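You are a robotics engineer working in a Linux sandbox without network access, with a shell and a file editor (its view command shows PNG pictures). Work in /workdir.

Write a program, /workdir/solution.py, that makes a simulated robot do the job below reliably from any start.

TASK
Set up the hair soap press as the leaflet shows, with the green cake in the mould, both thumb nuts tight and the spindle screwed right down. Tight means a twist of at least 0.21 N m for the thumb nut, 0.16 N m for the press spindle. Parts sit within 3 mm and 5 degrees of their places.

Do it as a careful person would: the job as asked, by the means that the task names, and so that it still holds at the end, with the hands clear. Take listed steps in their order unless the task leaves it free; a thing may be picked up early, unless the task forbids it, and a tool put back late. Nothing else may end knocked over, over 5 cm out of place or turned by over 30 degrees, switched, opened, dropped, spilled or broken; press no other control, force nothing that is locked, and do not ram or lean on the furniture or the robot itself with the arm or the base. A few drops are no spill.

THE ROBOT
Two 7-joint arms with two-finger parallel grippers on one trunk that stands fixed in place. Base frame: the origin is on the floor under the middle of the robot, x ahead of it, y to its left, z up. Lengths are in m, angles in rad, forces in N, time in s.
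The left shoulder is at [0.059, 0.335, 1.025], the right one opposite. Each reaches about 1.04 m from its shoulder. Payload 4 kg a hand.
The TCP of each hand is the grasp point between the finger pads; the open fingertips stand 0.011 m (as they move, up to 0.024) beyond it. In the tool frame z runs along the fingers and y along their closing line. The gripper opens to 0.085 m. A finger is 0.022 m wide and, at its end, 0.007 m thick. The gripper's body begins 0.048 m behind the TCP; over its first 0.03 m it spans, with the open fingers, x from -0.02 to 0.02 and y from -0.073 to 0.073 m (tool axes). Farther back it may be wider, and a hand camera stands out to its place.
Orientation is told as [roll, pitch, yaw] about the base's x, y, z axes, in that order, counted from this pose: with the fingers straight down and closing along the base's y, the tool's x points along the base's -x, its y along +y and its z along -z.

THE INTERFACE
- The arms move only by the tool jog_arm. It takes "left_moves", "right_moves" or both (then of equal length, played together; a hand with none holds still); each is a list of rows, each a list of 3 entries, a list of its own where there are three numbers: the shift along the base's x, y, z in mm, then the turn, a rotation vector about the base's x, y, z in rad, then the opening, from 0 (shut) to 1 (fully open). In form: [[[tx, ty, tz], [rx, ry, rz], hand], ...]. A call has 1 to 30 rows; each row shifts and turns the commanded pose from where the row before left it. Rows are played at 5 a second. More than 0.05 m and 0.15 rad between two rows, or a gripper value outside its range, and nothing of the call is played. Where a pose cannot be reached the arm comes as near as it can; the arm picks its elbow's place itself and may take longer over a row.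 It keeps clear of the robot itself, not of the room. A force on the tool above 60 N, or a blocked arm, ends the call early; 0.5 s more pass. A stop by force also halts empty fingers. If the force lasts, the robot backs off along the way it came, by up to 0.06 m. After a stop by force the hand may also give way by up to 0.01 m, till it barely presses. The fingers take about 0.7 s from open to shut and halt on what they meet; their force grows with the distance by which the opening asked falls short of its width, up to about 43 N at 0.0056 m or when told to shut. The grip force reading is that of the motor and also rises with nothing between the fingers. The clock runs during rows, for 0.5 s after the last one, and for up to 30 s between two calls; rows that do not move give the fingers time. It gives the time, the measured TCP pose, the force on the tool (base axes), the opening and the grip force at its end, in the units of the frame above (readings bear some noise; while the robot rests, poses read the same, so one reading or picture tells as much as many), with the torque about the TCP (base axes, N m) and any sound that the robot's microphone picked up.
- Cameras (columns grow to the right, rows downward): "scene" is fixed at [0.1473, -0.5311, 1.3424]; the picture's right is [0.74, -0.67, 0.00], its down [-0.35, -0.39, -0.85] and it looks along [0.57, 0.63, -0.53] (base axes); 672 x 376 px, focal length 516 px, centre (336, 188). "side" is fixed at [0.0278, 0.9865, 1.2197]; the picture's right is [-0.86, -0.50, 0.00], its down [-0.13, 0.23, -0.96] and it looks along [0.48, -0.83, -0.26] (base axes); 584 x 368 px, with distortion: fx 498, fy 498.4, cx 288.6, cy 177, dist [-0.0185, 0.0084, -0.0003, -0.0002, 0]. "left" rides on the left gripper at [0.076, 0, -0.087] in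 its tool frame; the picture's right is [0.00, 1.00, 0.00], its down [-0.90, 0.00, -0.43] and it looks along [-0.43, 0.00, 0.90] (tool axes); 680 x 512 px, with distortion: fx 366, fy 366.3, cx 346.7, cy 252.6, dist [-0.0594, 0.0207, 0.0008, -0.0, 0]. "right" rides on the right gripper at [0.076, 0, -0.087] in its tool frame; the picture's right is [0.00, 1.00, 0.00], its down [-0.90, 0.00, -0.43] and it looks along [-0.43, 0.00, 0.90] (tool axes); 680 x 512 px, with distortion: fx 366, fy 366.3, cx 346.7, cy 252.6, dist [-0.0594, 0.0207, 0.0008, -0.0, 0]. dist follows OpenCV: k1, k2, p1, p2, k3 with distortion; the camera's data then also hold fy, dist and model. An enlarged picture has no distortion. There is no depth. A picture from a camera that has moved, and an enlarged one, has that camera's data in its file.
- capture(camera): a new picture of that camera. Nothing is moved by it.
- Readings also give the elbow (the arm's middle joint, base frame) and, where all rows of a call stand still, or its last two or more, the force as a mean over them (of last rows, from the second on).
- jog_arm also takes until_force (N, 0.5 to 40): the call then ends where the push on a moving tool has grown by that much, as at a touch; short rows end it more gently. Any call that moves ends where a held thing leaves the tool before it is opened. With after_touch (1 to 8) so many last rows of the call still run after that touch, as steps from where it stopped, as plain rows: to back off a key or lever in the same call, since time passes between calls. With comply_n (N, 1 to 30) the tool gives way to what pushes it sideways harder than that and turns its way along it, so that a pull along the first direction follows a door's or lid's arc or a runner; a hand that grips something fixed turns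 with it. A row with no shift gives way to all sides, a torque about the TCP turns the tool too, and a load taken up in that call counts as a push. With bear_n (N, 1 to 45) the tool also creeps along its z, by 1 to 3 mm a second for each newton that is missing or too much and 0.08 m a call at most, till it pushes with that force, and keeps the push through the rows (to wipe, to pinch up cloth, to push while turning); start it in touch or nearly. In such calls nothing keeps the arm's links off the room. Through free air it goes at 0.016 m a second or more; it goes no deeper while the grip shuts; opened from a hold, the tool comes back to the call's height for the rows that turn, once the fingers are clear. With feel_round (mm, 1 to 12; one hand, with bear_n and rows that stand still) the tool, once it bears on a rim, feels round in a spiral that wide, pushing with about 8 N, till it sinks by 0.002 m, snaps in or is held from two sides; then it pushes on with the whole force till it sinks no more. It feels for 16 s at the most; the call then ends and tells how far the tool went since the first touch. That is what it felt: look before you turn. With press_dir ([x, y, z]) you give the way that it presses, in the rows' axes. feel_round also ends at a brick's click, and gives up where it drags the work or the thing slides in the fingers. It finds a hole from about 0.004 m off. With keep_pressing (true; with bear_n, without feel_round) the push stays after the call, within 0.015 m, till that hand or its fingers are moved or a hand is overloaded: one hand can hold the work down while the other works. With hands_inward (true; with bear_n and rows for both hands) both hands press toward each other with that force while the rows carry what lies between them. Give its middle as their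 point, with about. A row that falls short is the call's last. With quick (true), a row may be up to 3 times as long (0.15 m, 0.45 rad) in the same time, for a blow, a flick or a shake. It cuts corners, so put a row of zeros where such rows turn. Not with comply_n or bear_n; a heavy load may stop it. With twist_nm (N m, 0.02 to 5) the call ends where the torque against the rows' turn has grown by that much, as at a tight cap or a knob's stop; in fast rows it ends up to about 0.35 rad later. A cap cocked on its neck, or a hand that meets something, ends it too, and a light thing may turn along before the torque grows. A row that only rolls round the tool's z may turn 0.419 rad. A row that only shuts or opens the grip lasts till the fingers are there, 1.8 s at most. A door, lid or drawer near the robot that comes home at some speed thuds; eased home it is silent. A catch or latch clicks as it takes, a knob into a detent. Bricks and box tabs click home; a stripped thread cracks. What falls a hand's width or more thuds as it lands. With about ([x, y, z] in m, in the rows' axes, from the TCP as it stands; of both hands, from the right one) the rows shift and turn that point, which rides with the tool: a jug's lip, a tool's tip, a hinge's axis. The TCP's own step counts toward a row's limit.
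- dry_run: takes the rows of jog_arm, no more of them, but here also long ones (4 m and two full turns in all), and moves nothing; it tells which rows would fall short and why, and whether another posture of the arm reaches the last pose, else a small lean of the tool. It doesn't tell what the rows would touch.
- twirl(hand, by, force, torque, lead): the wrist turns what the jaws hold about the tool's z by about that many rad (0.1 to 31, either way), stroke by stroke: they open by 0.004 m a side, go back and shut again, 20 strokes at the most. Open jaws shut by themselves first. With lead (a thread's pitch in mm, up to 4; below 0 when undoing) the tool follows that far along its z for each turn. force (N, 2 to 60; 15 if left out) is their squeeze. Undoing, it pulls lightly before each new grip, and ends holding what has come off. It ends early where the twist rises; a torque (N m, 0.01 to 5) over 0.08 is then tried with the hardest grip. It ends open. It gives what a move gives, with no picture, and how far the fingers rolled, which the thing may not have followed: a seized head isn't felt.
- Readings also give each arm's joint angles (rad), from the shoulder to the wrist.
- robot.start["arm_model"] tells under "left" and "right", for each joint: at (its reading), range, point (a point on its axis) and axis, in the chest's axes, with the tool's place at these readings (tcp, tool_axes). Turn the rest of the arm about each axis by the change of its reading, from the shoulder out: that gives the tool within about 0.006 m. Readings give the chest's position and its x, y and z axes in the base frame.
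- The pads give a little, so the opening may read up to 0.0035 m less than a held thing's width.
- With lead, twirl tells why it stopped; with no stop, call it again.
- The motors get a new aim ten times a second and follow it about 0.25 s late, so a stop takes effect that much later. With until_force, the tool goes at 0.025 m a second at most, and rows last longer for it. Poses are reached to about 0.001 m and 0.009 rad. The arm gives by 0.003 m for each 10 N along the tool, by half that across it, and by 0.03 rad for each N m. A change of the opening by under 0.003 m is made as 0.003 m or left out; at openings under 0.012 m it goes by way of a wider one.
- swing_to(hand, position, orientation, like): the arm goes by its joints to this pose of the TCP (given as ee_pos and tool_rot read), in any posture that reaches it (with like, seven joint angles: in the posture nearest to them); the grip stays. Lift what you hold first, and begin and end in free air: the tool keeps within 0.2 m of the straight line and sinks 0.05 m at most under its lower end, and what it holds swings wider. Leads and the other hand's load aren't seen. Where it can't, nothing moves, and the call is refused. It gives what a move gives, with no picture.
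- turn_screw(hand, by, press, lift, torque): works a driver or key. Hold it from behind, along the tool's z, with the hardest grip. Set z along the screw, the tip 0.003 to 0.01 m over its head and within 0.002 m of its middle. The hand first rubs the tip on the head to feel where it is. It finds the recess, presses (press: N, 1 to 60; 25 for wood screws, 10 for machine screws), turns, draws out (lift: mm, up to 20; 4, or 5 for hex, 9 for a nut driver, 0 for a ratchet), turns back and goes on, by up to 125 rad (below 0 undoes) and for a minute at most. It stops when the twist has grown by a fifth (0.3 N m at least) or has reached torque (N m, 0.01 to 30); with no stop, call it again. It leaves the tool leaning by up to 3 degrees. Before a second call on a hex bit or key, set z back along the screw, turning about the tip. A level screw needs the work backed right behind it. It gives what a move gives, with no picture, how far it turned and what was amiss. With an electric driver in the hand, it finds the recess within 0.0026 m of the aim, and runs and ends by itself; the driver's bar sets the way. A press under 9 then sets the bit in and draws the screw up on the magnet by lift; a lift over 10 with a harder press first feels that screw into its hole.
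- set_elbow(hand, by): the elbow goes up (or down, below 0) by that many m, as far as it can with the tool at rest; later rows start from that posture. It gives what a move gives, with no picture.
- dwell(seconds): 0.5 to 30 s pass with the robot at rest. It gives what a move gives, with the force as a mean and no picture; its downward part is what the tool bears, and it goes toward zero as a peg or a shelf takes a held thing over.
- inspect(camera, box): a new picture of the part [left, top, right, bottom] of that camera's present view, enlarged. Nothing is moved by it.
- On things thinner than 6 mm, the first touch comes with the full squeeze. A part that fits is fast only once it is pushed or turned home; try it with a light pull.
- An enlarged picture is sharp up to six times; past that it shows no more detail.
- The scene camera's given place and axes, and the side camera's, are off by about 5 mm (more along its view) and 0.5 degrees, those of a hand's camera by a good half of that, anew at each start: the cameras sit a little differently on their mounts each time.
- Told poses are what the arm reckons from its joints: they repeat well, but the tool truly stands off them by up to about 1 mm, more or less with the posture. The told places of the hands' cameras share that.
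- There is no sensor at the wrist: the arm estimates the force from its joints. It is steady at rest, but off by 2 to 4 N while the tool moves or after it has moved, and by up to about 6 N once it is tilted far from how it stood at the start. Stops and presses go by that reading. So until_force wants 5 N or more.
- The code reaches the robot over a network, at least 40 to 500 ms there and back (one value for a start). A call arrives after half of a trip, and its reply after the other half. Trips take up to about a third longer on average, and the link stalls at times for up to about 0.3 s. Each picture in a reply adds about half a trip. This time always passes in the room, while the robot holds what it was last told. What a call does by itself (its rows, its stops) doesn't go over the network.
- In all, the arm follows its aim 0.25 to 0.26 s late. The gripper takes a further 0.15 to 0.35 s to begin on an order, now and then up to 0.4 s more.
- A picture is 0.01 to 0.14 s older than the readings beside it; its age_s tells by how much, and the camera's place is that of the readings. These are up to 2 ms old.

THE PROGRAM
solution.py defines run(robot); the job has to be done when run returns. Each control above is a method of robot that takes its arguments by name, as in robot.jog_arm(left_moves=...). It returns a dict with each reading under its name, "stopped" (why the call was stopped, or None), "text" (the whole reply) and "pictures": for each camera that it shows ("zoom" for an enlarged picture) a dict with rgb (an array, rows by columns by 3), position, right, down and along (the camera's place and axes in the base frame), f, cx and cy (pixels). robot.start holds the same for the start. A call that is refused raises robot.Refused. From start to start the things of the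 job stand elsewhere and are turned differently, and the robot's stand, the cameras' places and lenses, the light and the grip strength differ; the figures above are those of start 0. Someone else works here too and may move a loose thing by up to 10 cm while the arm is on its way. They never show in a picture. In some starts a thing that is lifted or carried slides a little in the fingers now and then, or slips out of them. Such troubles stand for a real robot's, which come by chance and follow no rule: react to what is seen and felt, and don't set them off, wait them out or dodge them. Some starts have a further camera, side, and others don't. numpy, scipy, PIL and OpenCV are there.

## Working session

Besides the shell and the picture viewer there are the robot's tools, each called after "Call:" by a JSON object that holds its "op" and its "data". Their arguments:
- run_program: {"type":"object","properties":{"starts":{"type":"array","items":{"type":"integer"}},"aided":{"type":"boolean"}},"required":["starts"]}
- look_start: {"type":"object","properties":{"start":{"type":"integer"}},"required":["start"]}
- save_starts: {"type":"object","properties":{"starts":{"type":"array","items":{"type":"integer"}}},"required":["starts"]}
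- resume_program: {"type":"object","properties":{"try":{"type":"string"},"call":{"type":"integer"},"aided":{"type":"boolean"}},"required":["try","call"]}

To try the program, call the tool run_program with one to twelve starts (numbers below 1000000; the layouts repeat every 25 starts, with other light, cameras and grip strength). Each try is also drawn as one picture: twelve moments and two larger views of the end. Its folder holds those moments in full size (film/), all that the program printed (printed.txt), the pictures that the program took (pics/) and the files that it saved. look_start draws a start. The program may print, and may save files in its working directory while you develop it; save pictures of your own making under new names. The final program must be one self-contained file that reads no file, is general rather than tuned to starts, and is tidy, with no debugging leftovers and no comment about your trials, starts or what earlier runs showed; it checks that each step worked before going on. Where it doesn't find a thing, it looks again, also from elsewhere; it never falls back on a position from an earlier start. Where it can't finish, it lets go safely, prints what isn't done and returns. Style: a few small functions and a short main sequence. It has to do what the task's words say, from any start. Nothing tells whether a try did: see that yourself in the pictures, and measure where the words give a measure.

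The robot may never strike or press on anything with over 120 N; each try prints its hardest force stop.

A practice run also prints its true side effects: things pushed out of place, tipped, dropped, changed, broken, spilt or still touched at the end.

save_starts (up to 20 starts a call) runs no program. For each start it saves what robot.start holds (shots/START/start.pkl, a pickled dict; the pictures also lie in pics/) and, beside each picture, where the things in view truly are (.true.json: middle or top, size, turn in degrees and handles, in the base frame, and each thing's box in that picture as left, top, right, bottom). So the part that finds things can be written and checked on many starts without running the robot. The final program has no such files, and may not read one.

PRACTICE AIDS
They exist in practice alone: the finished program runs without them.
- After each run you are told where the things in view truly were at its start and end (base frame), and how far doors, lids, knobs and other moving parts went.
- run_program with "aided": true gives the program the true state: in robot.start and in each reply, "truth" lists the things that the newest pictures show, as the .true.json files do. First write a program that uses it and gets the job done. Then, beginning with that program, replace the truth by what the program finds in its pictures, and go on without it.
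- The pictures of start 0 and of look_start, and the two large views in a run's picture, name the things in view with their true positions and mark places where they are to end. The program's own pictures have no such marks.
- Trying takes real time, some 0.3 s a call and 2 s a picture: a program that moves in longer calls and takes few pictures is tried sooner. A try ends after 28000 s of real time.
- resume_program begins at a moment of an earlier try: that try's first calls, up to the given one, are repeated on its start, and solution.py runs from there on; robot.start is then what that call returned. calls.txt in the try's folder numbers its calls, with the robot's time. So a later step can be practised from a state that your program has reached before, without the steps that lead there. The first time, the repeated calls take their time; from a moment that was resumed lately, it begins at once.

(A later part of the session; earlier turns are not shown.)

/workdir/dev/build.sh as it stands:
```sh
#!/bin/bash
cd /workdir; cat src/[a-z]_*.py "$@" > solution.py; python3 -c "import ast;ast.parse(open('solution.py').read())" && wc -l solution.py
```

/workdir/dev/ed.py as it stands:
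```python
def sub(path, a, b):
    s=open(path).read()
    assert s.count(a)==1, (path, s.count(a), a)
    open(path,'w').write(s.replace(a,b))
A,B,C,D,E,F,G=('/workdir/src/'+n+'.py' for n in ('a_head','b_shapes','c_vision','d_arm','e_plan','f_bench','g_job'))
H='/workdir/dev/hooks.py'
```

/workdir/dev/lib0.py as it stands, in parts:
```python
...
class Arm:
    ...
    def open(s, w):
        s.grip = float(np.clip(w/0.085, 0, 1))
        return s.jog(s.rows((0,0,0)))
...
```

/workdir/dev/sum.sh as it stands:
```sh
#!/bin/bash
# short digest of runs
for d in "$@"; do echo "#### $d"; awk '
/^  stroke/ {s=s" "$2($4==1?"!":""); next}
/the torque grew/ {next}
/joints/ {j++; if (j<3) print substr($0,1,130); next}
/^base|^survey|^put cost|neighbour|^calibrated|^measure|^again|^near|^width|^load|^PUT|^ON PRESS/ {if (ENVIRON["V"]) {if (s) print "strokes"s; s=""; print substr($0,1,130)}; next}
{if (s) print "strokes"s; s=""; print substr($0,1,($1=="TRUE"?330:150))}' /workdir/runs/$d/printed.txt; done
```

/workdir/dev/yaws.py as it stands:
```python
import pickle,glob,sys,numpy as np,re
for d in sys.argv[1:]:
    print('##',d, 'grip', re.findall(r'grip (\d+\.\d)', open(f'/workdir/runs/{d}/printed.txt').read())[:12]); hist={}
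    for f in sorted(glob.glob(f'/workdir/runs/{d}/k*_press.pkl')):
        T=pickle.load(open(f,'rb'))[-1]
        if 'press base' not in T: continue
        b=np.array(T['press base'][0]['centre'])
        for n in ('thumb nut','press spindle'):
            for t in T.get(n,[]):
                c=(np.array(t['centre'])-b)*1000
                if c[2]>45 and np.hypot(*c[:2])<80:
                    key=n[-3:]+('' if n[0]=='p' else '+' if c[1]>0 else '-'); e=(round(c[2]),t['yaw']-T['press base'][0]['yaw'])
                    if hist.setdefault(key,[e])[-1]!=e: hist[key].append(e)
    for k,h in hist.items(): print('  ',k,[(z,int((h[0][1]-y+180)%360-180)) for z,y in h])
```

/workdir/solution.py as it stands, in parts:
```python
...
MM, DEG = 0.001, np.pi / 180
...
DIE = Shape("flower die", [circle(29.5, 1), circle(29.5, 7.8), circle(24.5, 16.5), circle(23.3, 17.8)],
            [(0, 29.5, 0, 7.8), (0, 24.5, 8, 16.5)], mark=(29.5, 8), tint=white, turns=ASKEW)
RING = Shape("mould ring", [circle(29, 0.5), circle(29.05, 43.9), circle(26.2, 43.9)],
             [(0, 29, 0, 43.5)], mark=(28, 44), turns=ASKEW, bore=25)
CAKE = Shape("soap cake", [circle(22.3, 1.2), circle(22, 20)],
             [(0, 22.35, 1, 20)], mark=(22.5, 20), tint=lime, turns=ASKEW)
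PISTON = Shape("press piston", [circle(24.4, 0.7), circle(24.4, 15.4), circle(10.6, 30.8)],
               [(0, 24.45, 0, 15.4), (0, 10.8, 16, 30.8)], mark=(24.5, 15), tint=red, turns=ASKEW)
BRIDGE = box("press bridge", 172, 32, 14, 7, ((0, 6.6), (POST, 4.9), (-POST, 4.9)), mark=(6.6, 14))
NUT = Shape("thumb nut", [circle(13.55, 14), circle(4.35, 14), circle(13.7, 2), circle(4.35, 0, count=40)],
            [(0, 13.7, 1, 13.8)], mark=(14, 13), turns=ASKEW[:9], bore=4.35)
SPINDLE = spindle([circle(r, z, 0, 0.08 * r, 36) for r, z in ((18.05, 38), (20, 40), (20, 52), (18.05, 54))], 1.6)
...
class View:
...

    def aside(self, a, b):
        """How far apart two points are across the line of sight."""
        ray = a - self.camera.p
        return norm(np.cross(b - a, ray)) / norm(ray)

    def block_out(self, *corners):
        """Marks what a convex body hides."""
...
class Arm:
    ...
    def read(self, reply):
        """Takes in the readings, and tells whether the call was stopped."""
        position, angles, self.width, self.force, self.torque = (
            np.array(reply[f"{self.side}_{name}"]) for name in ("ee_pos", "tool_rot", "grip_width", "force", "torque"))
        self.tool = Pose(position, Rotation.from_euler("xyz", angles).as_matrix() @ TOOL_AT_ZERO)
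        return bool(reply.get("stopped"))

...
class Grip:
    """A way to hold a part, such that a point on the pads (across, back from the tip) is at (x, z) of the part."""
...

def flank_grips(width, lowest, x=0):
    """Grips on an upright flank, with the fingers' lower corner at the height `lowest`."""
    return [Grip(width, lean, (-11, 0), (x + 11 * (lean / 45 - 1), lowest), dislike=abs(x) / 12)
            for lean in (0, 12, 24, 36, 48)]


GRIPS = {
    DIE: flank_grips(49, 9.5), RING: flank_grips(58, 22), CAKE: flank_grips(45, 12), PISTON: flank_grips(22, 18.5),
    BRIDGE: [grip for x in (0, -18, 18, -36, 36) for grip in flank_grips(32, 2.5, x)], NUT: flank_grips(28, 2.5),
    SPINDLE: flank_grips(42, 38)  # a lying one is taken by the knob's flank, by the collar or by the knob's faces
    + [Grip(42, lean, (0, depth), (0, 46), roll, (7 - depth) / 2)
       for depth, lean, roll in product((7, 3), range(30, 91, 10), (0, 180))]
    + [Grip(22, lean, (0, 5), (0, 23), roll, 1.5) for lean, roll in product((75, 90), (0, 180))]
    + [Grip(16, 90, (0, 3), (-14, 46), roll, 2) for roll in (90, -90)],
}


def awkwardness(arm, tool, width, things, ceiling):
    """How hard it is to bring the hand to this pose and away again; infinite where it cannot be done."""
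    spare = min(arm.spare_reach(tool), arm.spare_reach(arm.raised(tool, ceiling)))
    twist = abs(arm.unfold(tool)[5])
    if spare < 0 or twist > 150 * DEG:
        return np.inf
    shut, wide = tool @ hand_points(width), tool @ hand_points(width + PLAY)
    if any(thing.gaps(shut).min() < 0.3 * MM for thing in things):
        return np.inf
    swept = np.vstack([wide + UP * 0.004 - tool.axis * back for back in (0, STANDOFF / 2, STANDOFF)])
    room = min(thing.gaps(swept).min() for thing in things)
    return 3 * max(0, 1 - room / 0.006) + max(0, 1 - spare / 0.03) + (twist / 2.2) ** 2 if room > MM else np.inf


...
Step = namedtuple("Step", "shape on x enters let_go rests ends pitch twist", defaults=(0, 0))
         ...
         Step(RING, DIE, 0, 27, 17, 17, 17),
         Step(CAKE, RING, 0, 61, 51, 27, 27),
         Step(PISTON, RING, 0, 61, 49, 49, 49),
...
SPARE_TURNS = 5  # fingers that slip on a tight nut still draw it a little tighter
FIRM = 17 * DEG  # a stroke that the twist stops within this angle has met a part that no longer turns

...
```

```bash
cd /workdir; dev/sum.sh 038_start6 | grep -v '^TRUE'; grep '^load load' runs/038_start6/printed.txt | cut -c1-150; python3 dev/yaws.py 038_start6; dev/build.sh dev/hooks.py
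```

```text
#### 038_start6
=== checkpoint 1 calls 12 time 365.4 real 41 cpu 32
plan flower die cost 0.27 right grip 1 lean 12 [ 7.85 -9.08 15.35]
=== checkpoint 2 calls 44 time 455.4 real 91 cpu 37
plan mould ring cost 0.51 left grip 2 lean 24 [ -8.82 -22.32  -3.93]
FELT [-2.28 -2.95  4.14] [6.7 7.3 5.2]
FELT [-0.39 -3.65  3.52] [9.5 4.3 2.4]
=== checkpoint 3 calls 90 time 576.2 real 185 cpu 43
plan soap cake cost 0.44 left grip 1 lean 12 [ -2.09 -11.82   4.08]
=== checkpoint 4 calls 112 time 620.7 real 213 cpu 48
plan press piston cost 0.46 left grip 1 lean 12 [ -2.05 -11.82   0.51]
=== checkpoint 5 calls 134 time 664.6 real 239 cpu 52
plan press bridge cost 0.95 right grip 2 lean 24 [24.   -0.38 56.66]
=== checkpoint 6 calls 162 time 725.8 real 272 cpu 57
plan thumb nut cost 0.24 left grip 1 lean 12 [-8.43 -8.54 -2.81]
plan thumb nut cost 0.24 left grip 1 lean 12 [-8.23 -8.74 -1.41]
=== checkpoint 7t calls 194 time 793.9 real 313 cpu 66
strokes left lean 12 [ 45.67 -94.33]
strokes 140 140 140 140 140 140 140 140 140 140 140 140 140 140 140 140 140 140 23! 140 140 94! 140 140 140 140 140 140 140 140 6! 50 7! 8!
=== checkpoint 7 calls 342 time 1232.3 real 587 cpu 69
plan thumb nut cost 0.24 right grip 1 lean 12 [  1.58 -11.9   -0.9 ]
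=== checkpoint 8t calls 370 time 1292.3 real 627 cpu 78
strokes right lean 0 [ 90.16 -49.84]
strokes 140 140 140 140 140 140 140 140 140 140 140 140 140 140 140 140 140 140 140 140 140 140 140 140 140 140 140 140 140 49! 4! 3! 3!
=== checkpoint 8 calls 514 time 1731.1 real 916 cpu 81
plan press spindle cost 1.43 left grip 2 lean 24 [  -5.94  -42.27 -122.77]
plan press spindle cost 1.45 left grip 2 lean 24 [  -4.73  -41.7  -124.14]
   [530 joints left] [0.98 1.04 0.03 1.21 0.99 0.62 1.19] elbow [0.2659, 0.0318, 1.239]
   [532 joints left] [0.95 1.11 0.03 1.13 0.99 0.61 1.21] elbow [0.2821, 0.0261, 1.213]
=== checkpoint 9t calls 545 time 1815.7 real 971 cpu 102
strokes right lean 12 [ 85.2 -34.8]
strokes 120 120 120 120 120 120 120 120 120 120 120 120 120 120 120 120 120 111! 13! 13! 12! 1! 1! 4! 5!
=== checkpoint 9 calls 661 time 2129.3 real 1148 cpu 108
load load 0.38 shift [-0.24 -0.37  1.08] tilt [ 4.94 -3.12  1.05] width 0.0488  TRUE [-0.44  0.82  0.72] tilt 6 vs 0.1
load load 0.51 shift [-1.12  0.24  1.53] tilt [-3.32 -0.67 -0.96] width 0.0485  TRUE [-1.69  1.83  1.12] tilt 4 vs 0.1
load load 0.50 shift [ 0.03  0.01 -0.02] tilt [-0.2   0.24 -0.05] width 0.0485  TRUE [-1.06  0.99 -0.54] tilt 0 vs 0.1
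load load 0.80 shift [-0.03  0.07  0.01] tilt [-0.1   0.11 -0.04] width 0.058  TRUE [-0.09  0.13 -0.9 ] tilt 0 vs 0.2
load load 0.76 shift [-2.16 -0.47  3.75] tilt [1.44 0.51 0.64] width 0.0576  TRUE [-2.42 -0.07  3.39] tilt 1 vs 1.7
load load 0.72 shift [-2.57  0.22  2.6 ] tilt [-0.65 -1.9  -0.33] width 0.0576  TRUE [-2.48  0.98  2.34] tilt 3 vs 1.5
load load 0.80 shift [-0.19  0.    0.05] tilt [-0.02 -0.44 -0.02] width 0.0576  TRUE [ 0.23  0.46 -0.54] tilt 0 vs 0.4
load load 0.71 shift [-0.78  0.05  1.17] tilt [0.11 0.2  0.02] width 0.0424  TRUE [-0.69  0.31  0.31] tilt 1 vs 0.2
load load 0.67 shift [ 0.05  0.18 -0.95] tilt [0.11 0.31 0.02] width 0.022  TRUE [-0.32 -0.31 -0.56] tilt 1 vs 0.3
load load 0.80 shift [-0.02 -0.02  0.12] tilt [0.   0.11 0.  ] width 0.0319  TRUE [-0.55  1.11 -1.81] tilt 0 vs 0.1
load load 0.56 shift [0.09 0.02 0.39] tilt [-0.11  0.03 -0.02] width 0.0279  TRUE [-0.16  0.06 -0.06] tilt 0 vs 0.1
load load 0.58 shift [ 0.5  -0.05 -0.62] tilt [-0.05 -0.09 -0.01] width 0.0276  TRUE [ 0.24  1.14 -1.78] tilt 0 vs 0.1
load load 0.52 shift [0.14 0.06 2.37] tilt [-0.1  -0.06 -0.04] width 0.0424  TRUE [-0.41 -0.07  1.81] tilt 1 vs 0.1
## 038_start6 grip ['22.2', '22.1', '21.7', '21.6', '22.2', '21.3', '22.2', '21.7']
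   nut+ [(59, 0), (52, 24)]
   nut- [(59, 0), (52, 24), (52, 23)]
   dle [(64, 0), (54, -5)]
1254 solution.py
```

Call:
{"op": "run_program", "data": {"starts": [2,10,11,12], "aided": true}}

```text
start 2: the program ran to its end; ended at 2012 s after 794 calls; force stops 0; side effects: none; picture: runs/039_start2/film.png
truly, at the start (base frame, m): press base middle [0.74, 0.011, 0.808], turned 78.0 degrees; flower die middle [0.567, 0.19, 0.763], turned 110.0 degrees; mould ring middle [0.549, 0.076, 0.776], turned -141.0 degrees; soap cake middle [0.649, 0.276, 0.765], turned 101.0 degrees; press piston middle [0.724, 0.179, 0.77], turned -68.0 degrees; press bridge middle [0.624, 0.03, 0.761], turned 85.0 degrees; thumb nut middle [0.575, -0.095, 0.761], turned -161.0 degrees; thumb nut middle [0.556, -0.171, 0.761], turned -5.0 degrees; press spindle middle [0.677, -0.194, 0.775], turned -175.0 degrees; shampoo bar middle [0.638, -0.29, 0.755], turned -94.0 degrees; parts stand middle [0.739, -0.145, 0.766], turned -92.0 degrees; hair oil carton middle [0.758, -0.285, 0.756], turned -94.0 degrees; green mailer left inner wall middle [0.658, -0.401, 0.746], turned to 0.0 degrees (shut 90.0, open 0.0); green mailer left wall top middle [0.658, -0.435, 0.746], turned to 0.0 degrees (shut 90.0, open 0.0); green mailer left front ear middle [0.572, -0.48, 0.746], turned to -0.0 degrees (shut 90.0, open 0.0); green mailer left outer wall middle [0.658, -0.47, 0.746], turned to -0.0 degrees (shut 90.0, open 0.0)
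truly, at the end (base frame, m): press base middle [0.741, 0.011, 0.808], turned 77.0 degrees; flower die middle [0.741, 0.01, 0.772], turned 108.0 degrees; mould ring middle [0.741, 0.01, 0.793], turned -144.0 degrees; soap cake middle [0.74, 0.012, 0.792], turned 80.0 degrees; press piston middle [0.74, 0.011, 0.819], turned -79.0 degrees; press bridge middle [0.742, 0.01, 0.846], turned 77.0 degrees; thumb nut middle [0.756, 0.079, 0.86], turned -172.0 degrees; thumb nut middle [0.725, -0.058, 0.86], turned -24.0 degrees; press spindle middle [0.742, 0.01, 0.862], turned -178.0 degrees; green mailer left front ear middle [0.572, -0.48, 0.746], turned to -0.0 degrees (shut 90.0, open 0.0); green mailer front wall middle [0.57, -0.6, 0.746], turned to 0.0 degrees (shut 90.0, open 0.0); green mailer left outer wall middle [0.658, -0.47, 0.746], turned to -0.0 degrees (shut 90.0, open 0.0); green mailer left wall top middle [0.658, -0.435, 0.746], turned to 0.0 degrees (shut 90.0, open 0.0); green mailer left inner wall middle [0.658, -0.401, 0.746], turned to 0.0 degrees (shut 90.0, open 0.0); green mailer middle [0.658, -0.6, 0.746], turned -90.0 degrees; green mailer right front ear middle [0.572, -0.72, 0.746], turned to -0.0 degrees (shut 90.0, open 0.0)
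truly, parts that move: green mailer left inner wall turns from 90 (shut) to 0 (open) degrees: 0 at the start, 0 to 0 on the way, 0 at the end; green mailer left wall top turns from 90 (shut) to 0 (open) degrees: 0 at the start, 0 to 0 on the way, 0 at the end; green mailer left front ear turns from 90 (shut) to 0 (open) degrees: -0 at the start, -0 to -0 on the way, -0 at the end; green mailer left outer wall turns from 90 (shut) to 0 (open) degrees: -0 at the start, -0 to -0 on the way, -0 at the end; green mailer front wall turns from 90 (shut) to 0 (open) degrees: 0 at the start, 0 to 0 on the way, 0 at the end; green mailer left back ear turns from 90 (shut) to 0 (open) degrees: 0 at the start, 0 to 0 on the way, 0 at the end; green mailer right front ear turns from 90 (shut) to 0 (open) degrees: -0 at the start, -0 to -0 on the way, -0 at the end
 grew by the amount asked; the commanded pose is now the measured one
  stroke 100 stop 1 at 0.36 z 1.2 [-4.6 -3.1  1.6]
   [stop 745] stopped in row 7 (left hand): the torque grew by the amount asked; the commanded pose is now the measured one
  stroke 46 stop 1 at 0.36 z 0.7 [-2.  -1.7  0.6]
  stroke 100 stop 0 at 0.36 z 0.5 [-6.7 -2.6  1. ]
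   [stop 753] stopped in row 10 (left hand): the torque grew by the amount asked; the commanded pose is now the measured one
  stroke 67 stop 1 at 0.36 z 0.0 [-4.7 -2.2  1.6]
   [stop 757] stopped in row 5 (left hand): the torque grew by the amount asked; the commanded pose is now the measured one
  stroke 30 stop 1 at 0.36 z 0.0 [-0.6  0.4 -0.2]
   [stop 761] stopped in row 2 (left hand): the torque grew by the amount asked; the commanded pose is now the measured one
  stroke 3 stop 1 at 0.36 z 0.0 [1.  0.9 1.3]
   [stop 765] stopped in row 3 (left hand): the torque grew by the amount asked; the commanded pose is now the measured one
  stroke 13 stop 1 at 0.36 z 0.0 [-1.   0.8  1.6]
   [stop 769] stopped in row 3 (left hand): the torque grew by the amount asked; the commanded pose is now the measured one
  stroke 14 stop 1 at 0.36 z 0.0 [0.  2.3 2.1]
   [stop 773] stopped in row 2 (left hand): the torque grew by the amount asked; the commanded pose is now the measured one
  stroke 0 stop 1 at 0.16 z 0.0 [ 2.8 -0.7  1.2]
   [stop 777] stopped in row 2 (left hand): the torque grew by the amount asked; the commanded pose is now the measured one
  stroke 1 stop 1 at 0.16 z 0.0 [-0.3  0.9  1.6]
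   [stop 781] stopped in row 2 (left hand): the torque grew by the amount asked; the commanded pose is now the measured one
  stroke -0 stop 1 at 0.16 z 0.0 [-0.3  0.5  1.7]
   [stop 785] stopped in row 2 (left hand): the torque grew by the amount asked; the commanded pose is now the measured one
  stroke -0 stop 1 at 0.16 z 0.0 [-0.9 -0.3  0.3]
base press base 0.44 [742  10 809] tilt 0.0 err [ 1.  -0.5  0.5] tilt 0 rel [ 0.1 -0.  -0. ] yaw -0.05
ON PRESS press spindle 0.59 [742  10 863] tilt 0.0 err [0.3 0.2 1.2] tilt 0 rel [-0.2 -0.4 81.5] yaw -44.66
=== checkpoint 9 calls 794 time 2012.3 real 1258 cpu 99
TRUE {'base': [[0.0, 0.0, 0.0, 0]], 'die': [[0.0, -1.0, -36.0, 0]], 'ring': [[0.0, -1.0, -15.0, 0]], 'cake': [[-1.0, 1.0, -16.0, 0]], 'piston': [[-1.0, 0.0, 11.0, 0]], 'bridge': [[1.0, -1.0, 38.0, 0]], 'nut': [[15.0, 68.0, 52.0, 0], [-16.0, -69.0, 52.0, 0]], 'spindle': [[1.0, -1.0, 54.0, 0]], 'board': [[48.0, 22.0, -59.0, 0]]}

start 10: the program ran to its end; ended at 1975 s after 786 calls; force stops 0; side effects: none; picture: runs/039_start10/film.png
truly, at the start (base frame, m): press base middle [0.745, -0.081, 0.808], turned 111.0 degrees; flower die middle [0.612, 0.031, 0.763], turned 2.0 degrees; mould ring middle [0.725, 0.089, 0.776], turned -90.0 degrees; soap cake middle [0.614, 0.157, 0.765], turned -94.0 degrees; press piston middle [0.736, 0.197, 0.767], turned 129.0 degrees; press bridge middle [0.563, -0.112, 0.761], turned -89.0 degrees; thumb nut middle [0.643, -0.231, 0.761], turned 69.0 degrees; thumb nut middle [0.553, -0.311, 0.761], turned -113.0 degrees; press spindle middle [0.738, -0.246, 0.788], turned -90.0 degrees; shampoo bar middle [0.638, -0.39, 0.755], turned -94.0 degrees; parts stand middle [0.738, -0.246, 0.766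], turned -90.0 degrees; green mailer left inner wall middle [0.658, -0.501, 0.746], turned to 0.0 degrees (shut 90.0, open 0.0); hair oil carton middle [0.758, -0.385, 0.756], turned -94.0 degrees; green mailer left front ear middle [0.571, -0.58, 0.746], turned to -0.0 degrees (shut 90.0, open 0.0); green mailer left wall top middle [0.658, -0.535, 0.746], turned to 0.0 degrees (shut 90.0, open 0.0); green mailer left outer wall middle [0.658, -0.57, 0.746], turned to -0.0 degrees (shut 90.0, open 0.0)
truly, at the end (base frame, m): press base middle [0.745, -0.082, 0.808], turned 110.0 degrees; flower die middle [0.746, -0.081, 0.772], turned -12.0 degrees; mould ring middle [0.746, -0.081, 0.793], turned -103.0 degrees; soap cake middle [0.746, -0.083, 0.792], turned -114.0 degrees; press piston middle [0.746, -0.081, 0.819], turned 112.0 degrees; press bridge middle [0.746, -0.081, 0.846], turned -70.0 degrees; thumb nut middle [0.721, -0.016, 0.86], turned 46.0 degrees; thumb nut middle [0.769, -0.148, 0.86], turned -136.0 degrees; press spindle middle [0.746, -0.081, 0.862], turned -76.0 degrees; green mailer left front ear middle [0.571, -0.58, 0.746], turned to -0.0 degrees (shut 90.0, open 0.0); green mailer left inner wall middle [0.658, -0.501, 0.746], turned to 0.0 degrees (shut 90.0, open 0.0); green mailer left wall top middle [0.658, -0.535, 0.746], turned to 0.0 degrees (shut 90.0, open 0.0); shampoo bar middle [0.638, -0.39, 0.755], turned -94.0 degrees; green mailer left outer wall middle [0.658, -0.57, 0.746], turned to -0.0 degrees (shut 90.0, open 0.0); green mailer front wall middle [0.57, -0.7, 0.746], turned to 0.0 degrees (shut 90.0, open 0.0); green mailer left back ear middle [0.745, -0.58, 0.746], turned to 0.0 degrees (shut 90.0, open 0.0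)
truly, parts that move: green mailer left inner wall turns from 90 (shut) to 0 (open) degrees: 0 at the start, 0 to 0 on the way, 0 at the end; green mailer left front ear turns from 90 (shut) to 0 (open) degrees: -0 at the start, -0 to -0 on the way, -0 at the end; green mailer left wall top turns from 90 (shut) to 0 (open) degrees: 0 at the start, 0 to 0 on the way, 0 at the end; green mailer left outer wall turns from 90 (shut) to 0 (open) degrees: -0 at the start, -0 to -0 on the way, -0 at the end; green mailer front wall turns from 90 (shut) to 0 (open) degrees: 0 at the start, 0 to 0 on the way, 0 at the end; green mailer left back ear turns from 90 (shut) to 0 (open) degrees: 0 at the start, 0 to 0 on the way, 0 at the end
  1. ]
  stroke 120 stop 0 at 0.36 z 5.9 [-1.2 -1.9  0.4]
  stroke 120 stop 0 at 0.36 z 5.3 [-1.5 -2.3  3.2]
  stroke 120 stop 0 at 0.36 z 4.8 [-2.1 -2.1  1.9]
  stroke 120 stop 0 at 0.36 z 4.2 [-2.  -0.3 -0.4]
  stroke 120 stop 0 at 0.36 z 3.6 [-2.4 -1.  -0.6]
  stroke 120 stop 0 at 0.36 z 3.0 [-3.9 -1.8  0.1]
  stroke 120 stop 0 at 0.36 z 2.4 [-3.7 -2.3  0. ]
  stroke 120 stop 0 at 0.36 z 1.8 [-3.   0.6  0.9]
  stroke 120 stop 0 at 0.36 z 1.3 [0.8 0.8 0.9]
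  stroke 120 stop 0 at 0.36 z 0.7 [-0.9 -2.1  0.8]
   [stop 749] stopped in row 17 (right hand): the torque grew by the amount asked; the commanded pose is now the measured one
  stroke 118 stop 1 at 0.36 z 0.1 [-2.4 -1.3  0.2]
   [stop 753] stopped in row 2 (right hand): the torque grew by the amount asked; the commanded pose is now the measured one
  stroke 1 stop 1 at 0.36 z 0.0 [-1.8  0.6  0.4]
   [stop 757] stopped in row 2 (right hand): the torque grew by the amount asked; the commanded pose is now the measured one
  stroke 3 stop 1 at 0.36 z 0.0 [-0.5  3.1  1.3]
   [stop 761] stopped in row 3 (right hand): the torque grew by the amount asked; the commanded pose is now the measured one
  stroke 6 stop 1 at 0.36 z 0.0 [1.5 2.4 1.1]
   [stop 765] stopped in row 2 (right hand): the torque grew by the amount asked; the commanded pose is now the measured one
  stroke 0 stop 1 at 0.16 z 0.0 [-0.9 -0.1  1.8]
   [stop 769] stopped in row 2 (right hand): the torque grew by the amount asked; the commanded pose is now the measured one
  stroke 1 stop 1 at 0.16 z 0.0 [-1.5  0.6  0.6]
   [stop 773] stopped in row 2 (right hand): the torque grew by the amount asked; the commanded pose is now the measured one
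  stroke 1 stop 1 at 0.16 z 0.0 [-2.1  1.4 -0.1]
   [stop 777] stopped in row 2 (right hand): the torque grew by the amount asked; the commanded pose is now the measured one
  stroke 1 stop 1 at 0.16 z 0.0 [-2.6  2.2  1.5]
base press base 0.44 [746 -82 809] tilt 0.0 err [ 0.6 -0.1  0.7] tilt 0 rel [-0.1 -0.3 -0. ] yaw 0.04
ON PRESS press spindle 0.63 [746 -81 862] tilt 0.0 err [ 0.1  0.  -0.1] tilt 0 rel [ 0.9 -0.9 80. ] yaw -96.26
=== checkpoint 9 calls 786 time 1975.4 real 1252 cpu 106
TRUE {'base': [[0.0, 0.0, 0.0, 0]], 'die': [[1.0, 1.0, -36.0, 0]], 'ring': [[1.0, 1.0, -15.0, 0]], 'cake': [[1.0, -1.0, -16.0, 0]], 'piston': [[1.0, 1.0, 11.0, 0]], 'bridge': [[1.0, 1.0, 38.0, 0]], 'nut': [[-24.0, 66.0, 52.0, 0], [24.0, -66.0, 52.0, 0]], 'spindle': [[1.0, 1.0, 54.0, 0]], 'board': [[40.0, 16.0, -59.0, 0]]}

start 11: the program ran to its end; ended at 1601 s after 645 calls; force stops 0; side effects: none; picture: runs/039_start11/film.png
truly, at the start (base frame, m): press base middle [0.732, 0.044, 0.808], turned -92.0 degrees; flower die middle [0.596, 0.216, 0.763], turned 3.0 degrees; mould ring middle [0.743, 0.198, 0.776], turned -92.0 degrees; soap cake middle [0.743, 0.271, 0.765], turned -72.0 degrees; press piston middle [0.596, 0.287, 0.77], turned -8.0 degrees; press bridge middle [0.541, 0.003, 0.761], turned -94.0 degrees; thumb nut middle [0.594, -0.095, 0.761], turned -65.0 degrees; thumb nut middle [0.676, -0.175, 0.761], turned -32.0 degrees; press spindle middle [0.769, -0.25, 0.759], turned -94.0 degrees; shampoo bar middle [0.638, -0.29, 0.755], turned -94.0 degrees; parts stand middle [0.746, -0.137, 0.766], turned -92.0 degrees
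truly, at the end (base frame, m): press base middle [0.733, 0.044, 0.808], turned -92.0 degrees; flower die middle [0.734, 0.043, 0.772], turned -25.0 degrees; mould ring middle [0.734, 0.043, 0.793], turned -127.0 degrees; soap cake middle [0.734, 0.043, 0.792], turned -93.0 degrees; press piston middle [0.734, 0.043, 0.819], turned -31.0 degrees; press bridge middle [0.734, 0.043, 0.846], turned -93.0 degrees; thumb nut middle [0.736, 0.114, 0.86], turned -76.0 degrees; thumb nut middle [0.731, -0.026, 0.86], turned -43.0 degrees; press spindle middle [0.734, 0.043, 0.862], turned -10.0 degrees; green mailer left front ear middle [0.571, -0.48, 0.746], turned to -0.0 degrees (shut 90.0, open 0.0); green mailer front wall middle [0.57, -0.6, 0.746], turned to 0.0 degrees (shut 90.0, open 0.0); green mailer left outer wall middle [0.658, -0.47, 0.746], turned to -0.0 degrees (shut 90.0, open 0.0); green mailer left wall top middle [0.658, -0.435, 0.746], turned to 0.0 degrees (shut 90.0, open 0.0); green mailer left inner wall middle [0.658, -0.401, 0.746], turned to 0.0 degrees (shut 90.0, open 0.0); green mailer middle [0.658, -0.6, 0.746], turned -90.0 degrees; green mailer left back ear middle [0.745, -0.48, 0.746], turned to 0.0 degrees (shut 90.0, open 0.0)
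truly, parts that move: green mailer left inner wall turns from 90 (shut) to 0 (open) degrees: 0 at the start, 0 to 0 on the way, 0 at the end; green mailer left front ear turns from 90 (shut) to 0 (open) degrees: -0 at the start, -0 to -0 on the way, -0 at the end; green mailer left wall top turns from 90 (shut) to 0 (open) degrees: 0 at the start, 0 to 0 on the way, 0 at the end; green mailer left outer wall turns from 90 (shut) to 0 (open) degrees: -0 at the start, -0 to -0 on the way, -0 at the end; green mailer front wall turns from 90 (shut) to 0 (open) degrees: 0 at the start, 0 to 0 on the way, 0 at the end; green mailer left back ear turns from 90 (shut) to 0 (open) degrees: 0 at the start, 0 to 0 on the way, 0 at the end
-2.4 -0.7]
  stroke 120 stop 0 at 0.36 z 5.5 [-0.5 -2.2 -2.3]
  stroke 120 stop 0 at 0.36 z 4.9 [-1.  -2.8  1.5]
  stroke 120 stop 0 at 0.36 z 4.4 [-1.  -2.9  0.2]
  stroke 120 stop 0 at 0.36 z 3.8 [-1.9 -1.3 -2. ]
  stroke 120 stop 0 at 0.36 z 3.2 [-1.3 -1.  -1.5]
  stroke 120 stop 0 at 0.36 z 2.6 [-2.  -1.8 -0.4]
  stroke 120 stop 0 at 0.36 z 2.0 [-0.5 -3.8 -2.2]
  stroke 120 stop 0 at 0.36 z 1.4 [-1.9 -3.5 -1.1]
  stroke 120 stop 0 at 0.36 z 0.9 [ 0.2 -4.1 -1. ]
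  stroke 120 stop 0 at 0.36 z 0.3 [-2.6 -1.4 -0.2]
   [stop 608] stopped in row 5 (left hand): the torque grew by the amount asked; the commanded pose is now the measured one
  stroke 33 stop 1 at 0.36 z 0.0 [ 1.6 -3.1  1.9]
   [stop 612] stopped in row 3 (left hand): the torque grew by the amount asked; the commanded pose is now the measured one
  stroke 8 stop 1 at 0.36 z 0.0 [ 1.8 -4.2  1.7]
   [stop 616] stopped in row 3 (left hand): the torque grew by the amount asked; the commanded pose is now the measured one
  stroke 8 stop 1 at 0.36 z 0.0 [ 0.4 -1.5  2.2]
   [stop 620] stopped in row 3 (left hand): the torque grew by the amount asked; the commanded pose is now the measured one
  stroke 6 stop 1 at 0.36 z 0.0 [ 1.3 -2.2  1.9]
   [stop 624] stopped in row 3 (left hand): the torque grew by the amount asked; the commanded pose is now the measured one
  stroke 6 stop 1 at 0.16 z 0.0 [ 1.8 -3.8  3.2]
   [stop 628] stopped in row 3 (left hand): the torque grew by the amount asked; the commanded pose is now the measured one
  stroke 7 stop 1 at 0.16 z 0.0 [ 1.4 -2.5  1.9]
   [stop 632] stopped in row 3 (left hand): the torque grew by the amount asked; the commanded pose is now the measured one
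  stroke 6 stop 1 at 0.16 z 0.0 [ 1.2 -2.4  2.6]
   [stop 636] stopped in row 2 (left hand): the torque grew by the amount asked; the commanded pose is now the measured one
  stroke 2 stop 1 at 0.16 z 0.0 [ 4.  -2.9  2.7]
base press base 0.41 [734  44 810] tilt 0.0 err [ 1.2 -0.3  1.9] tilt 0 rel [ 0.  -0.2  1. ] yaw -0.08
ON PRESS press spindle 0.68 [735  43 862] tilt 0.0 err [0.6 0.4 0.2] tilt 0 rel [-0.2 -0.5 79.1] yaw -67.38
=== checkpoint 9 calls 645 time 1600.5 real 1022 cpu 93
TRUE {'base': [[0.0, 0.0, 0.0, 0]], 'die': [[1.0, -1.0, -36.0, 0]], 'ring': [[1.0, -1.0, -15.0, 0]], 'cake': [[1.0, -1.0, -16.0, 0]], 'piston': [[1.0, -1.0, 11.0, 0]], 'bridge': [[1.0, -1.0, 38.0, 0]], 'nut': [[3.0, 70.0, 52.0, 0], [-2.0, -70.0, 52.0, 0]], 'spindle': [[1.0, -1.0, 54.0, 0]], 'board': [[65.0, -3.0, -59.0, 0]]}

start 12: the program ran to its end; ended at 1736 s after 690 calls; force stops 0; side effects: none; picture: runs/039_start12/film.png
truly, at the start (base frame, m): press base middle [0.735, -0.097, 0.808], turned -14.0 degrees; flower die middle [0.566, 0.174, 0.763], turned -117.0 degrees; mould ring middle [0.797, 0.166, 0.776], turned -9.0 degrees; soap cake middle [0.701, 0.194, 0.761], turned 86.0 degrees; press piston middle [0.632, 0.065, 0.77], turned -103.0 degrees; press bridge middle [0.595, -0.074, 0.761], turned -88.0 degrees; thumb nut middle [0.616, -0.223, 0.761], turned -136.0 degrees; thumb nut middle [0.562, -0.241, 0.761], turned 138.0 degrees; press spindle middle [0.746, -0.249, 0.788], turned -88.0 degrees; shampoo bar middle [0.638, -0.39, 0.755], turned -94.0 degrees; parts stand middle [0.746, -0.249, 0.766], turned -88.0 degrees; hair oil carton middle [0.758, -0.385, 0.756], turned -94.0 degrees; green mailer left inner wall middle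 [0.658, -0.501, 0.746], turned to 0.0 degrees (shut 90.0, open 0.0)
truly, at the end (base frame, m): press base middle [0.735, -0.096, 0.808], turned -14.0 degrees; flower die middle [0.735, -0.096, 0.772], turned -142.0 degrees; mould ring middle [0.736, -0.096, 0.793], turned -32.0 degrees; soap cake middle [0.735, -0.095, 0.792], turned 70.0 degrees; press piston middle [0.736, -0.096, 0.819], turned -125.0 degrees; press bridge middle [0.734, -0.096, 0.846], turned -14.0 degrees; thumb nut middle [0.667, -0.08, 0.86], turned -149.0 degrees; thumb nut middle [0.803, -0.113, 0.86], turned 117.0 degrees; press spindle middle [0.734, -0.096, 0.862], turned -81.0 degrees; green mailer left front ear middle [0.572, -0.58, 0.746], turned to -0.0 degrees (shut 90.0, open 0.0); green mailer left inner wall middle [0.658, -0.501, 0.746], turned to 0.0 degrees (shut 90.0, open 0.0); green mailer left wall top middle [0.658, -0.535, 0.746], turned to 0.0 degrees (shut 90.0, open 0.0); shampoo bar middle [0.638, -0.39, 0.755], turned -94.0 degrees; green mailer left outer wall middle [0.658, -0.57, 0.746], turned to -0.0 degrees (shut 90.0, open 0.0); green mailer front wall middle [0.571, -0.7, 0.746], turned to 0.0 degrees (shut 90.0, open 0.0); green mailer left back ear middle [0.745, -0.58, 0.746], turned to 0.0 degrees (shut 90.0, open 0.0)
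truly, parts that move: green mailer left inner wall turns from 90 (shut) to 0 (open) degrees: 0 at the start, 0 to 0 on the way, 0 at the end; green mailer left front ear turns from 90 (shut) to 0 (open) degrees: -0 at the start, -0 to -0 on the way, -0 at the end; green mailer left wall top turns from 90 (shut) to 0 (open) degrees: 0 at the start, 0 to 0 on the way, 0 at the end; green mailer left outer wall turns from 90 (shut) to 0 (open) degrees: -0 at the start, -0 to -0 on the way, -0 at the end; green mailer front wall turns from 90 (shut) to 0 (open) degrees: 0 at the start, 0 to 0 on the way, 0 at the end; green mailer left back ear turns from 90 (shut) to 0 (open) degrees: 0 at the start, 0 to 0 on the way, 0 at the end

  stroke 120 stop 0 at 0.36 z 5.9 [ 0.8 -3.  -2.6]
  stroke 120 stop 0 at 0.36 z 5.3 [ 1.6 -2.6 -1.3]
  stroke 120 stop 0 at 0.36 z 4.8 [ 2.  -3.4 -0.7]
  stroke 120 stop 0 at 0.36 z 4.2 [ 3.5 -2.7 -0.2]
  stroke 120 stop 0 at 0.36 z 3.6 [ 1.6 -2.8 -0.5]
  stroke 120 stop 0 at 0.36 z 3.0 [ 0.8 -2.8 -1.4]
  stroke 120 stop 0 at 0.36 z 2.4 [ 0.9  0.1 -1.2]
  stroke 120 stop 0 at 0.36 z 1.8 [ 0.7 -2.7 -1. ]
  stroke 120 stop 0 at 0.36 z 1.3 [ 1.7 -2.2 -1. ]
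  stroke 120 stop 0 at 0.36 z 0.7 [ 2.8 -5.   0.3]
   [stop 653] stopped in row 17 (right hand): the torque grew by the amount asked; the commanded pose is now the measured one
  stroke 117 stop 1 at 0.36 z 0.1 [ 2.3 -2.4 -1.4]
   [stop 657] stopped in row 2 (right hand): the torque grew by the amount asked; the commanded pose is now the measured one
  stroke 1 stop 1 at 0.36 z 0.0 [ 0.5  3.  -0.5]
   [stop 661] stopped in row 3 (right hand): the torque grew by the amount asked; the commanded pose is now the measured one
  stroke 5 stop 1 at 0.36 z 0.0 [5.1 2.3 0.4]
   [stop 665] stopped in row 3 (right hand): the torque grew by the amount asked; the commanded pose is now the measured one
  stroke 7 stop 1 at 0.36 z 0.0 [ 2.7  0.2 -0.1]
   [stop 669] stopped in row 2 (right hand): the torque grew by the amount asked; the commanded pose is now the measured one
  stroke 1 stop 1 at 0.16 z 0.0 [ 0.8 -0.6  0. ]
   [stop 673] stopped in row 3 (right hand): the torque grew by the amount asked; the commanded pose is now the measured one
  stroke 6 stop 1 at 0.16 z 0.0 [ 2.8  2.2 -0.1]
   [stop 677] stopped in row 2 (right hand): the torque grew by the amount asked; the commanded pose is now the measured one
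  stroke 1 stop 1 at 0.16 z 0.0 [-0.2 -1.1 -0.9]
   [stop 681] stopped in row 2 (right hand): the torque grew by the amount asked; the commanded pose is now the measured one
  stroke 0 stop 1 at 0.16 z 0.0 [-0.4 -0.8 -0.3]
base press base 0.40 [735 -95 808] tilt 0.0 err [-0.4  1.3  0.1] tilt 0 rel [-0.4 -0.1  2.7] yaw -0.07
ON PRESS press spindle 0.63 [734 -95 862] tilt 0.0 err [ 0.4  1.  -0.3] tilt 0 rel [ 0.1  0.3 80.4] yaw -157.19
=== checkpoint 9 calls 690 time 1736.1 real 1057 cpu 113
TRUE {'base': [[0.0, 0.0, 0.0, 0]], 'die': [[0.0, 0.0, -36.0, 0]], 'ring': [[1.0, 0.0, -15.0, 0]], 'cake': [[0.0, 1.0, -16.0, 0]], 'piston': [[1.0, 0.0, 11.0, 0]], 'bridge': [[-1.0, 0.0, 38.0, 0]], 'nut': [[-68.0, 16.0, 52.0, 0], [68.0, -17.0, 52.0, 0]], 'spindle': [[-1.0, 0.0, 54.0, 0]], 'board': [[50.0, 28.0, -59.0, 0]]}
```

```bash
cd /workdir; dev/sum.sh 039_start2 039_start10 039_start11 039_start12 | grep -v '^TRUE\|^===\|joints\|^plan'; python3 dev/yaws.py 039_start2 039_start10 039_start11 039_start12;  V=1 dev/sum.sh 038_start6 | sed -n '/checkpoint 2 /,/checkpoint 3 /p' | cut -c1-160
```

```text
#### 039_start2
strokes left lean 24 [ 39.93 -80.07]
strokes 109! 120 120 120 65! 120 76! 108! 120 90! 120 120 120 120 120 120 70! 120 120 75! 106! 120 106! 42! 39! 64! 61! 120 20! 22! 91! 106! 120 91! 120 102! 24! 43! 22! 25! 67! 58! 49! 17! 44! 69! 68! 9! 24! 3! 15!
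strokes right lean 12 [ 82.62 -37.38]
strokes 120 120 120 120 120 120 120 120 120 120 120 120 120 120 120 120 120 120 120 120 120 120 120 120 94! 120 120 120 120 33! 120 8! 94! 8! 8! 120 97! 120 3! 6! 34! 4!
strokes left lean 24 [ 24.52 -75.48]
strokes 88! 74! 75! 100 51! 95! 100 100 71! 100! 84! 100 100 40! 100 31! 60! 100 100 100 84! 59! 100! 46! 100 67! 30! 3! 13! 14! 0! 1! -0! -0!
#### 039_start10
strokes right lean 24 [ 95.61 -44.39]
strokes 140 140 140 140 140 140 140 140 140 140 140 140 140 140 140 140 140 140 121! 31! 140 140 29! 58! 57! 35! 140 29! 140 35! 37! 79! 78! 140 140 126! 32! 50 17! 50
strokes right lean 24 [ 95.58 -44.42]
strokes 140 35! 140 140 140 37! 140 140 129! 140 140 140 140 26! 140 140 20! 2! 1! 20!
strokes right lean 24 [ 84.65 -55.35]
strokes 140 140 140 140 140 140 140 140 140 140 140 140 140 140 140 140 93! 26! 21! 140 140 140 70! 140 54! 140 77! 140 29! 140 31! 140 140 30! 140 50 13! 10! 11!
strokes right lean 24 [ 80.16 -39.84]
strokes 120 120 120 120 120 120 120 120 120 120 120 120 120 120 120 120 120 118! 1! 3! 6! 0! 1! 1! 1!
#### 039_start11
   [stop 143] stopped in row 2 (right hand): it sank and bears again, or is held from two sides; the commanded pose is now the measured one
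FELT [ 0.37  1.77 -2.21] [-1.8 -1.3  0.1]
strokes left lean 12 [ 51.93 -88.07]
strokes 140 140 140 140 140 140 140 140 140 140 140 140 140 140 140 140 140 140 94! 140 140 140 140 140 140 140 140 140 120! 7! 8! 7! 8!
strokes right lean 24 [ 94.66 -45.34]
strokes 140 140 140 140 140 140 140 140 140 140 140 140 140 140 140 140 140 140 140 140 140 140 140 140 140 34! 140 140 140 140 16! 16! 50 20!
strokes left lean 24 [ 36.62 -83.38]
strokes 92! 120 120 110! 120 120 120 120 120 120 120 120 120 120 120 120 120 120 33! 8! 8! 6! 6! 7! 6! 2!
#### 039_start12
strokes right lean 0 [ 92.81 -47.19]
strokes 140 140 140 140 140 140 140 140 140 140 140 140 140 140 140 76! 27! 5! 140 6! 7! 140 5! 140 6! 6! 6! 14! 4! 2! 2!
strokes right lean 24 [ 66.67 -33.33]
strokes 100 100 100 100 100 100 100 100 100 100 100 100 100 100 100 100 100 100 100 100 100 100 100 29! 25! 7! 27! 24! 100 76! 79! 17! 73! 31! 80! 11! 12! 13! 11! 11! 28! 13!
strokes right lean 12 [ 79.46 -40.54]
strokes 120 120 120 120 120 120 120 120 120 120 120 120 120 120 120 120 120 117! 1! 5! 7! 1! 6! 1! 0!
## 039_start2 grip ['29.7', '29.9', '30.0', '29.9', '29.7', '29.5', '30.0', '29.8']
   nut+ [(59, 0), (52, 26), (52, 25)]
   nut- [(59, 0), (52, 27)]
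   dle [(64, 0), (54, -5)]
## 039_start10 grip ['37.1', '36.1', '36.1', '37.0', '36.7', '36.8', '36.6', '36.8']
   nut+ [(59, 0), (52, 30), (52, 34), (52, 33)]
   nut- [(59, 0), (52, 28)]
   dle [(64, 0), (54, -6)]
## 039_start11 grip ['25.1', '24.9', '24.9', '24.4', '25.1', '24.7', '24.9', '24.6']
   nut+ [(59, 0), (52, 24), (52, 23)]
   nut- [(59, 0), (52, 22)]
   dle [(64, 0), (54, -4)]
## 039_start12 grip ['35.9', '34.8', '35.4', '36.0', '36.0', '35.5', '35.5', '35.5', '35.7']
   nut+ [(59, 0), (59, -2), (52, 24)]
   nut- [(59, 0), (52, 26)]
   dle [(64, 0), (54, -3)]
=== checkpoint 2 calls 44 time 455.4 real 91 cpu 37
measure mould ring 0.83 [713 128 776] tilt 0.0 err [ 0.7 -0.4 -0.5] tilt 0
plan mould ring cost 0.51 left grip 2 lean 24 [ -8.82 -22.32  -3.93]
base press base 0.60 [708 -28 808] tilt 0.0 err [-0.1 -0.6  0.2] tilt 0 rel [-1.4 -0.3 -0.1] yaw -0.06
again 1.00 mould ring 0.81 [713 128 776] tilt 0.0 err [ 0.6 -0.3 -0.5] tilt 0 rel [-0.1 -0.   0. ] yaw 0.00
width 0.058 tool error [0.39 0.29 0.61] grip 22.1
put cost 0.03 [-18.35 -15.47 -20.64]
load load 0.80 shift [-0.03  0.07  0.01] tilt [-0.1   0.11 -0.04] width 0.058  TRUE [-0.09  0.13 -0.9 ] tilt 0 vs 0.2
near flower die 0.74 [708 -28 772] tilt 0.0 err [-0.2 -0.6  0.3] tilt 0 rel [ 0.6  0.  -0. ] yaw 0.00
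put cost 0.03 [-18.21 -15.47 -20.72]
PUT False [ 0.42 -0.65  3.64] [-1.4 -1.8  3.9]
FELT [-2.28 -2.95  4.14] [6.7 7.3 5.2]
put cost 0.03 [-18.21 -15.47 -20.72]
load load 0.76 shift [-2.16 -0.47  3.75] tilt [1.44 0.51 0.64] width 0.0576  TRUE [-2.42 -0.07  3.39] tilt 1 vs 1.7
near flower die 0.74 [707 -28 772] tilt 0.0 err [-0.2  0.2  0.3] tilt 0 rel [-0.2  1.   0. ] yaw -0.00
put cost 0.03 [-19.   -13.7  -21.27]
PUT False [ 0.21 -0.25  3.62] [-1.3 -1.   2.9]
FELT [-0.39 -3.65  3.52] [9.5 4.3 2.4]
put cost 0.03 [-19.   -13.7  -21.27]
load load 0.72 shift [-2.57  0.22  2.6 ] tilt [-0.65 -1.9  -0.33] width 0.0576  TRUE [-2.48  0.98  2.34] tilt 3 vs 1.5
put cost 0.03 [-19.95 -15.55 -21.07]
load load 0.80 shift [-0.19  0.    0.05] tilt [-0.02 -0.44 -0.02] width 0.0576  TRUE [ 0.23  0.46 -0.54] tilt 0 vs 0.4
near flower die 0.74 [707 -28 772] tilt 0.0 err [0.5 0.4 0.3] tilt 0 rel [ 0.2  0.3 -0. ] yaw -0.00
put cost 0.03 [-20.28 -15.85 -21.08]
PUT False [ 0.34 -0.16 -0.86] [-0.9 -1.5 -1.2]
base press base 0.47 [708 -27 808] tilt 0.0 err [ 0.1 -0.3 -0.2] tilt 0 rel [-0.3 -1.5 -0.4] yaw -0.01
ON PRESS mould ring 0.87 [707 -28 792] tilt 0.0 err [ 1.1 -0.  -0.8] tilt 0 rel [-0.7  1.  16.3] yaw 0.93
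=== checkpoint 3 calls 90 time 576.2 real 185 cpu 43
```

```bash
cd /workdir/dev; cat > p5.py <<'EOF'
from ed import *
sub(E, '''def flank_grips(width, lowest, x=0):
    """Grips on an upright flank, with the fingers' lower corner at the height `lowest`."""
    return [Grip(width, lean, (-11, 0), (x + 11 * (lean / 45 - 1), lowest), dislike=abs(x) / 12)
''', '''def flank_grips(width, lowest, x=0, margin=11):
    """Grips on an upright flank at x, with the fingers' lower corner at the height `lowest`."""
    return [Grip(width, lean, (-11, 0), (x + margin * (lean / 45 - 1), lowest), dislike=abs(x) / 12)
''')
s=open(E).read()
a=s.index('GRIPS = {'); b=s.index('def awkwardness')
s=s[:a]+'''GRIPS = {
    DIE: flank_grips(49, 8.3, margin=4),
    RING: flank_grips(58, 22),
    CAKE: flank_grips(45, 8),
    PISTON: flank_grips(22, 18),
    BRIDGE: [grip for x in (0, -18, 18, -36, 36) for grip in flank_grips(32, 2.5, x)],
    NUT: flank_grips(28, 2.5),
    SPINDLE: flank_grips(42, 38)  # a lying one is taken by the knob's flank, by the collar or by the knob's faces
    + [Grip(42, lean, (0, depth), (0, 46), roll, 8 / depth - 0.6)
       for depth, lean, roll in product((12, 7, 3), range(30, 91, 10), (0, 180))]
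    + [Grip(22, lean, (0, 5), (0, 23), roll, 1.7) for lean, roll in product((75, 90), (0, 180))]
    + [Grip(16, 90, (0, 3), (-14, 46), roll, 2.2) for roll in (90, -90)],
}


'''+s[b:]
open(E,'w').write(s)
sub(G, 'Step(CAKE, RING, 0, 61, 51, 27, 27)', 'Step(CAKE, RING, 0, 61, 55, 27, 27)')
sub(G, 'FIRM = 17 * DEG', 'FIRM = 20 * DEG')
sub(C, '''    def aside(self, a, b):
        """How far apart two points are across the line of sight."""
        ray = a - self.camera.p
        return norm(np.cross(b - a, ray)) / norm(ray)

''', '')
EOF
PYTHONPATH=. python3 p5.py
cat > final.sh <<'EOF'
#!/bin/bash
cd /workdir; cat src/[a-z]_*.py | grep -v '# dev$' > solution.py; python3 -c "import ast;ast.parse(open('solution.py').read())" && wc -l solution.py
awk 'length>120 {print FILENAME": "FNR": "length}' solution.py
EOF
chmod +x final.sh; ./final.sh; cd ..; grep -n 'aside(' src/*.py; python3 -m pyflakes solution.py 2>&1 | head
```

```text
1121 solution.py
solution.py: 273: 123
solution.py: 473: 122
python3.13: No module named pyflakes
```

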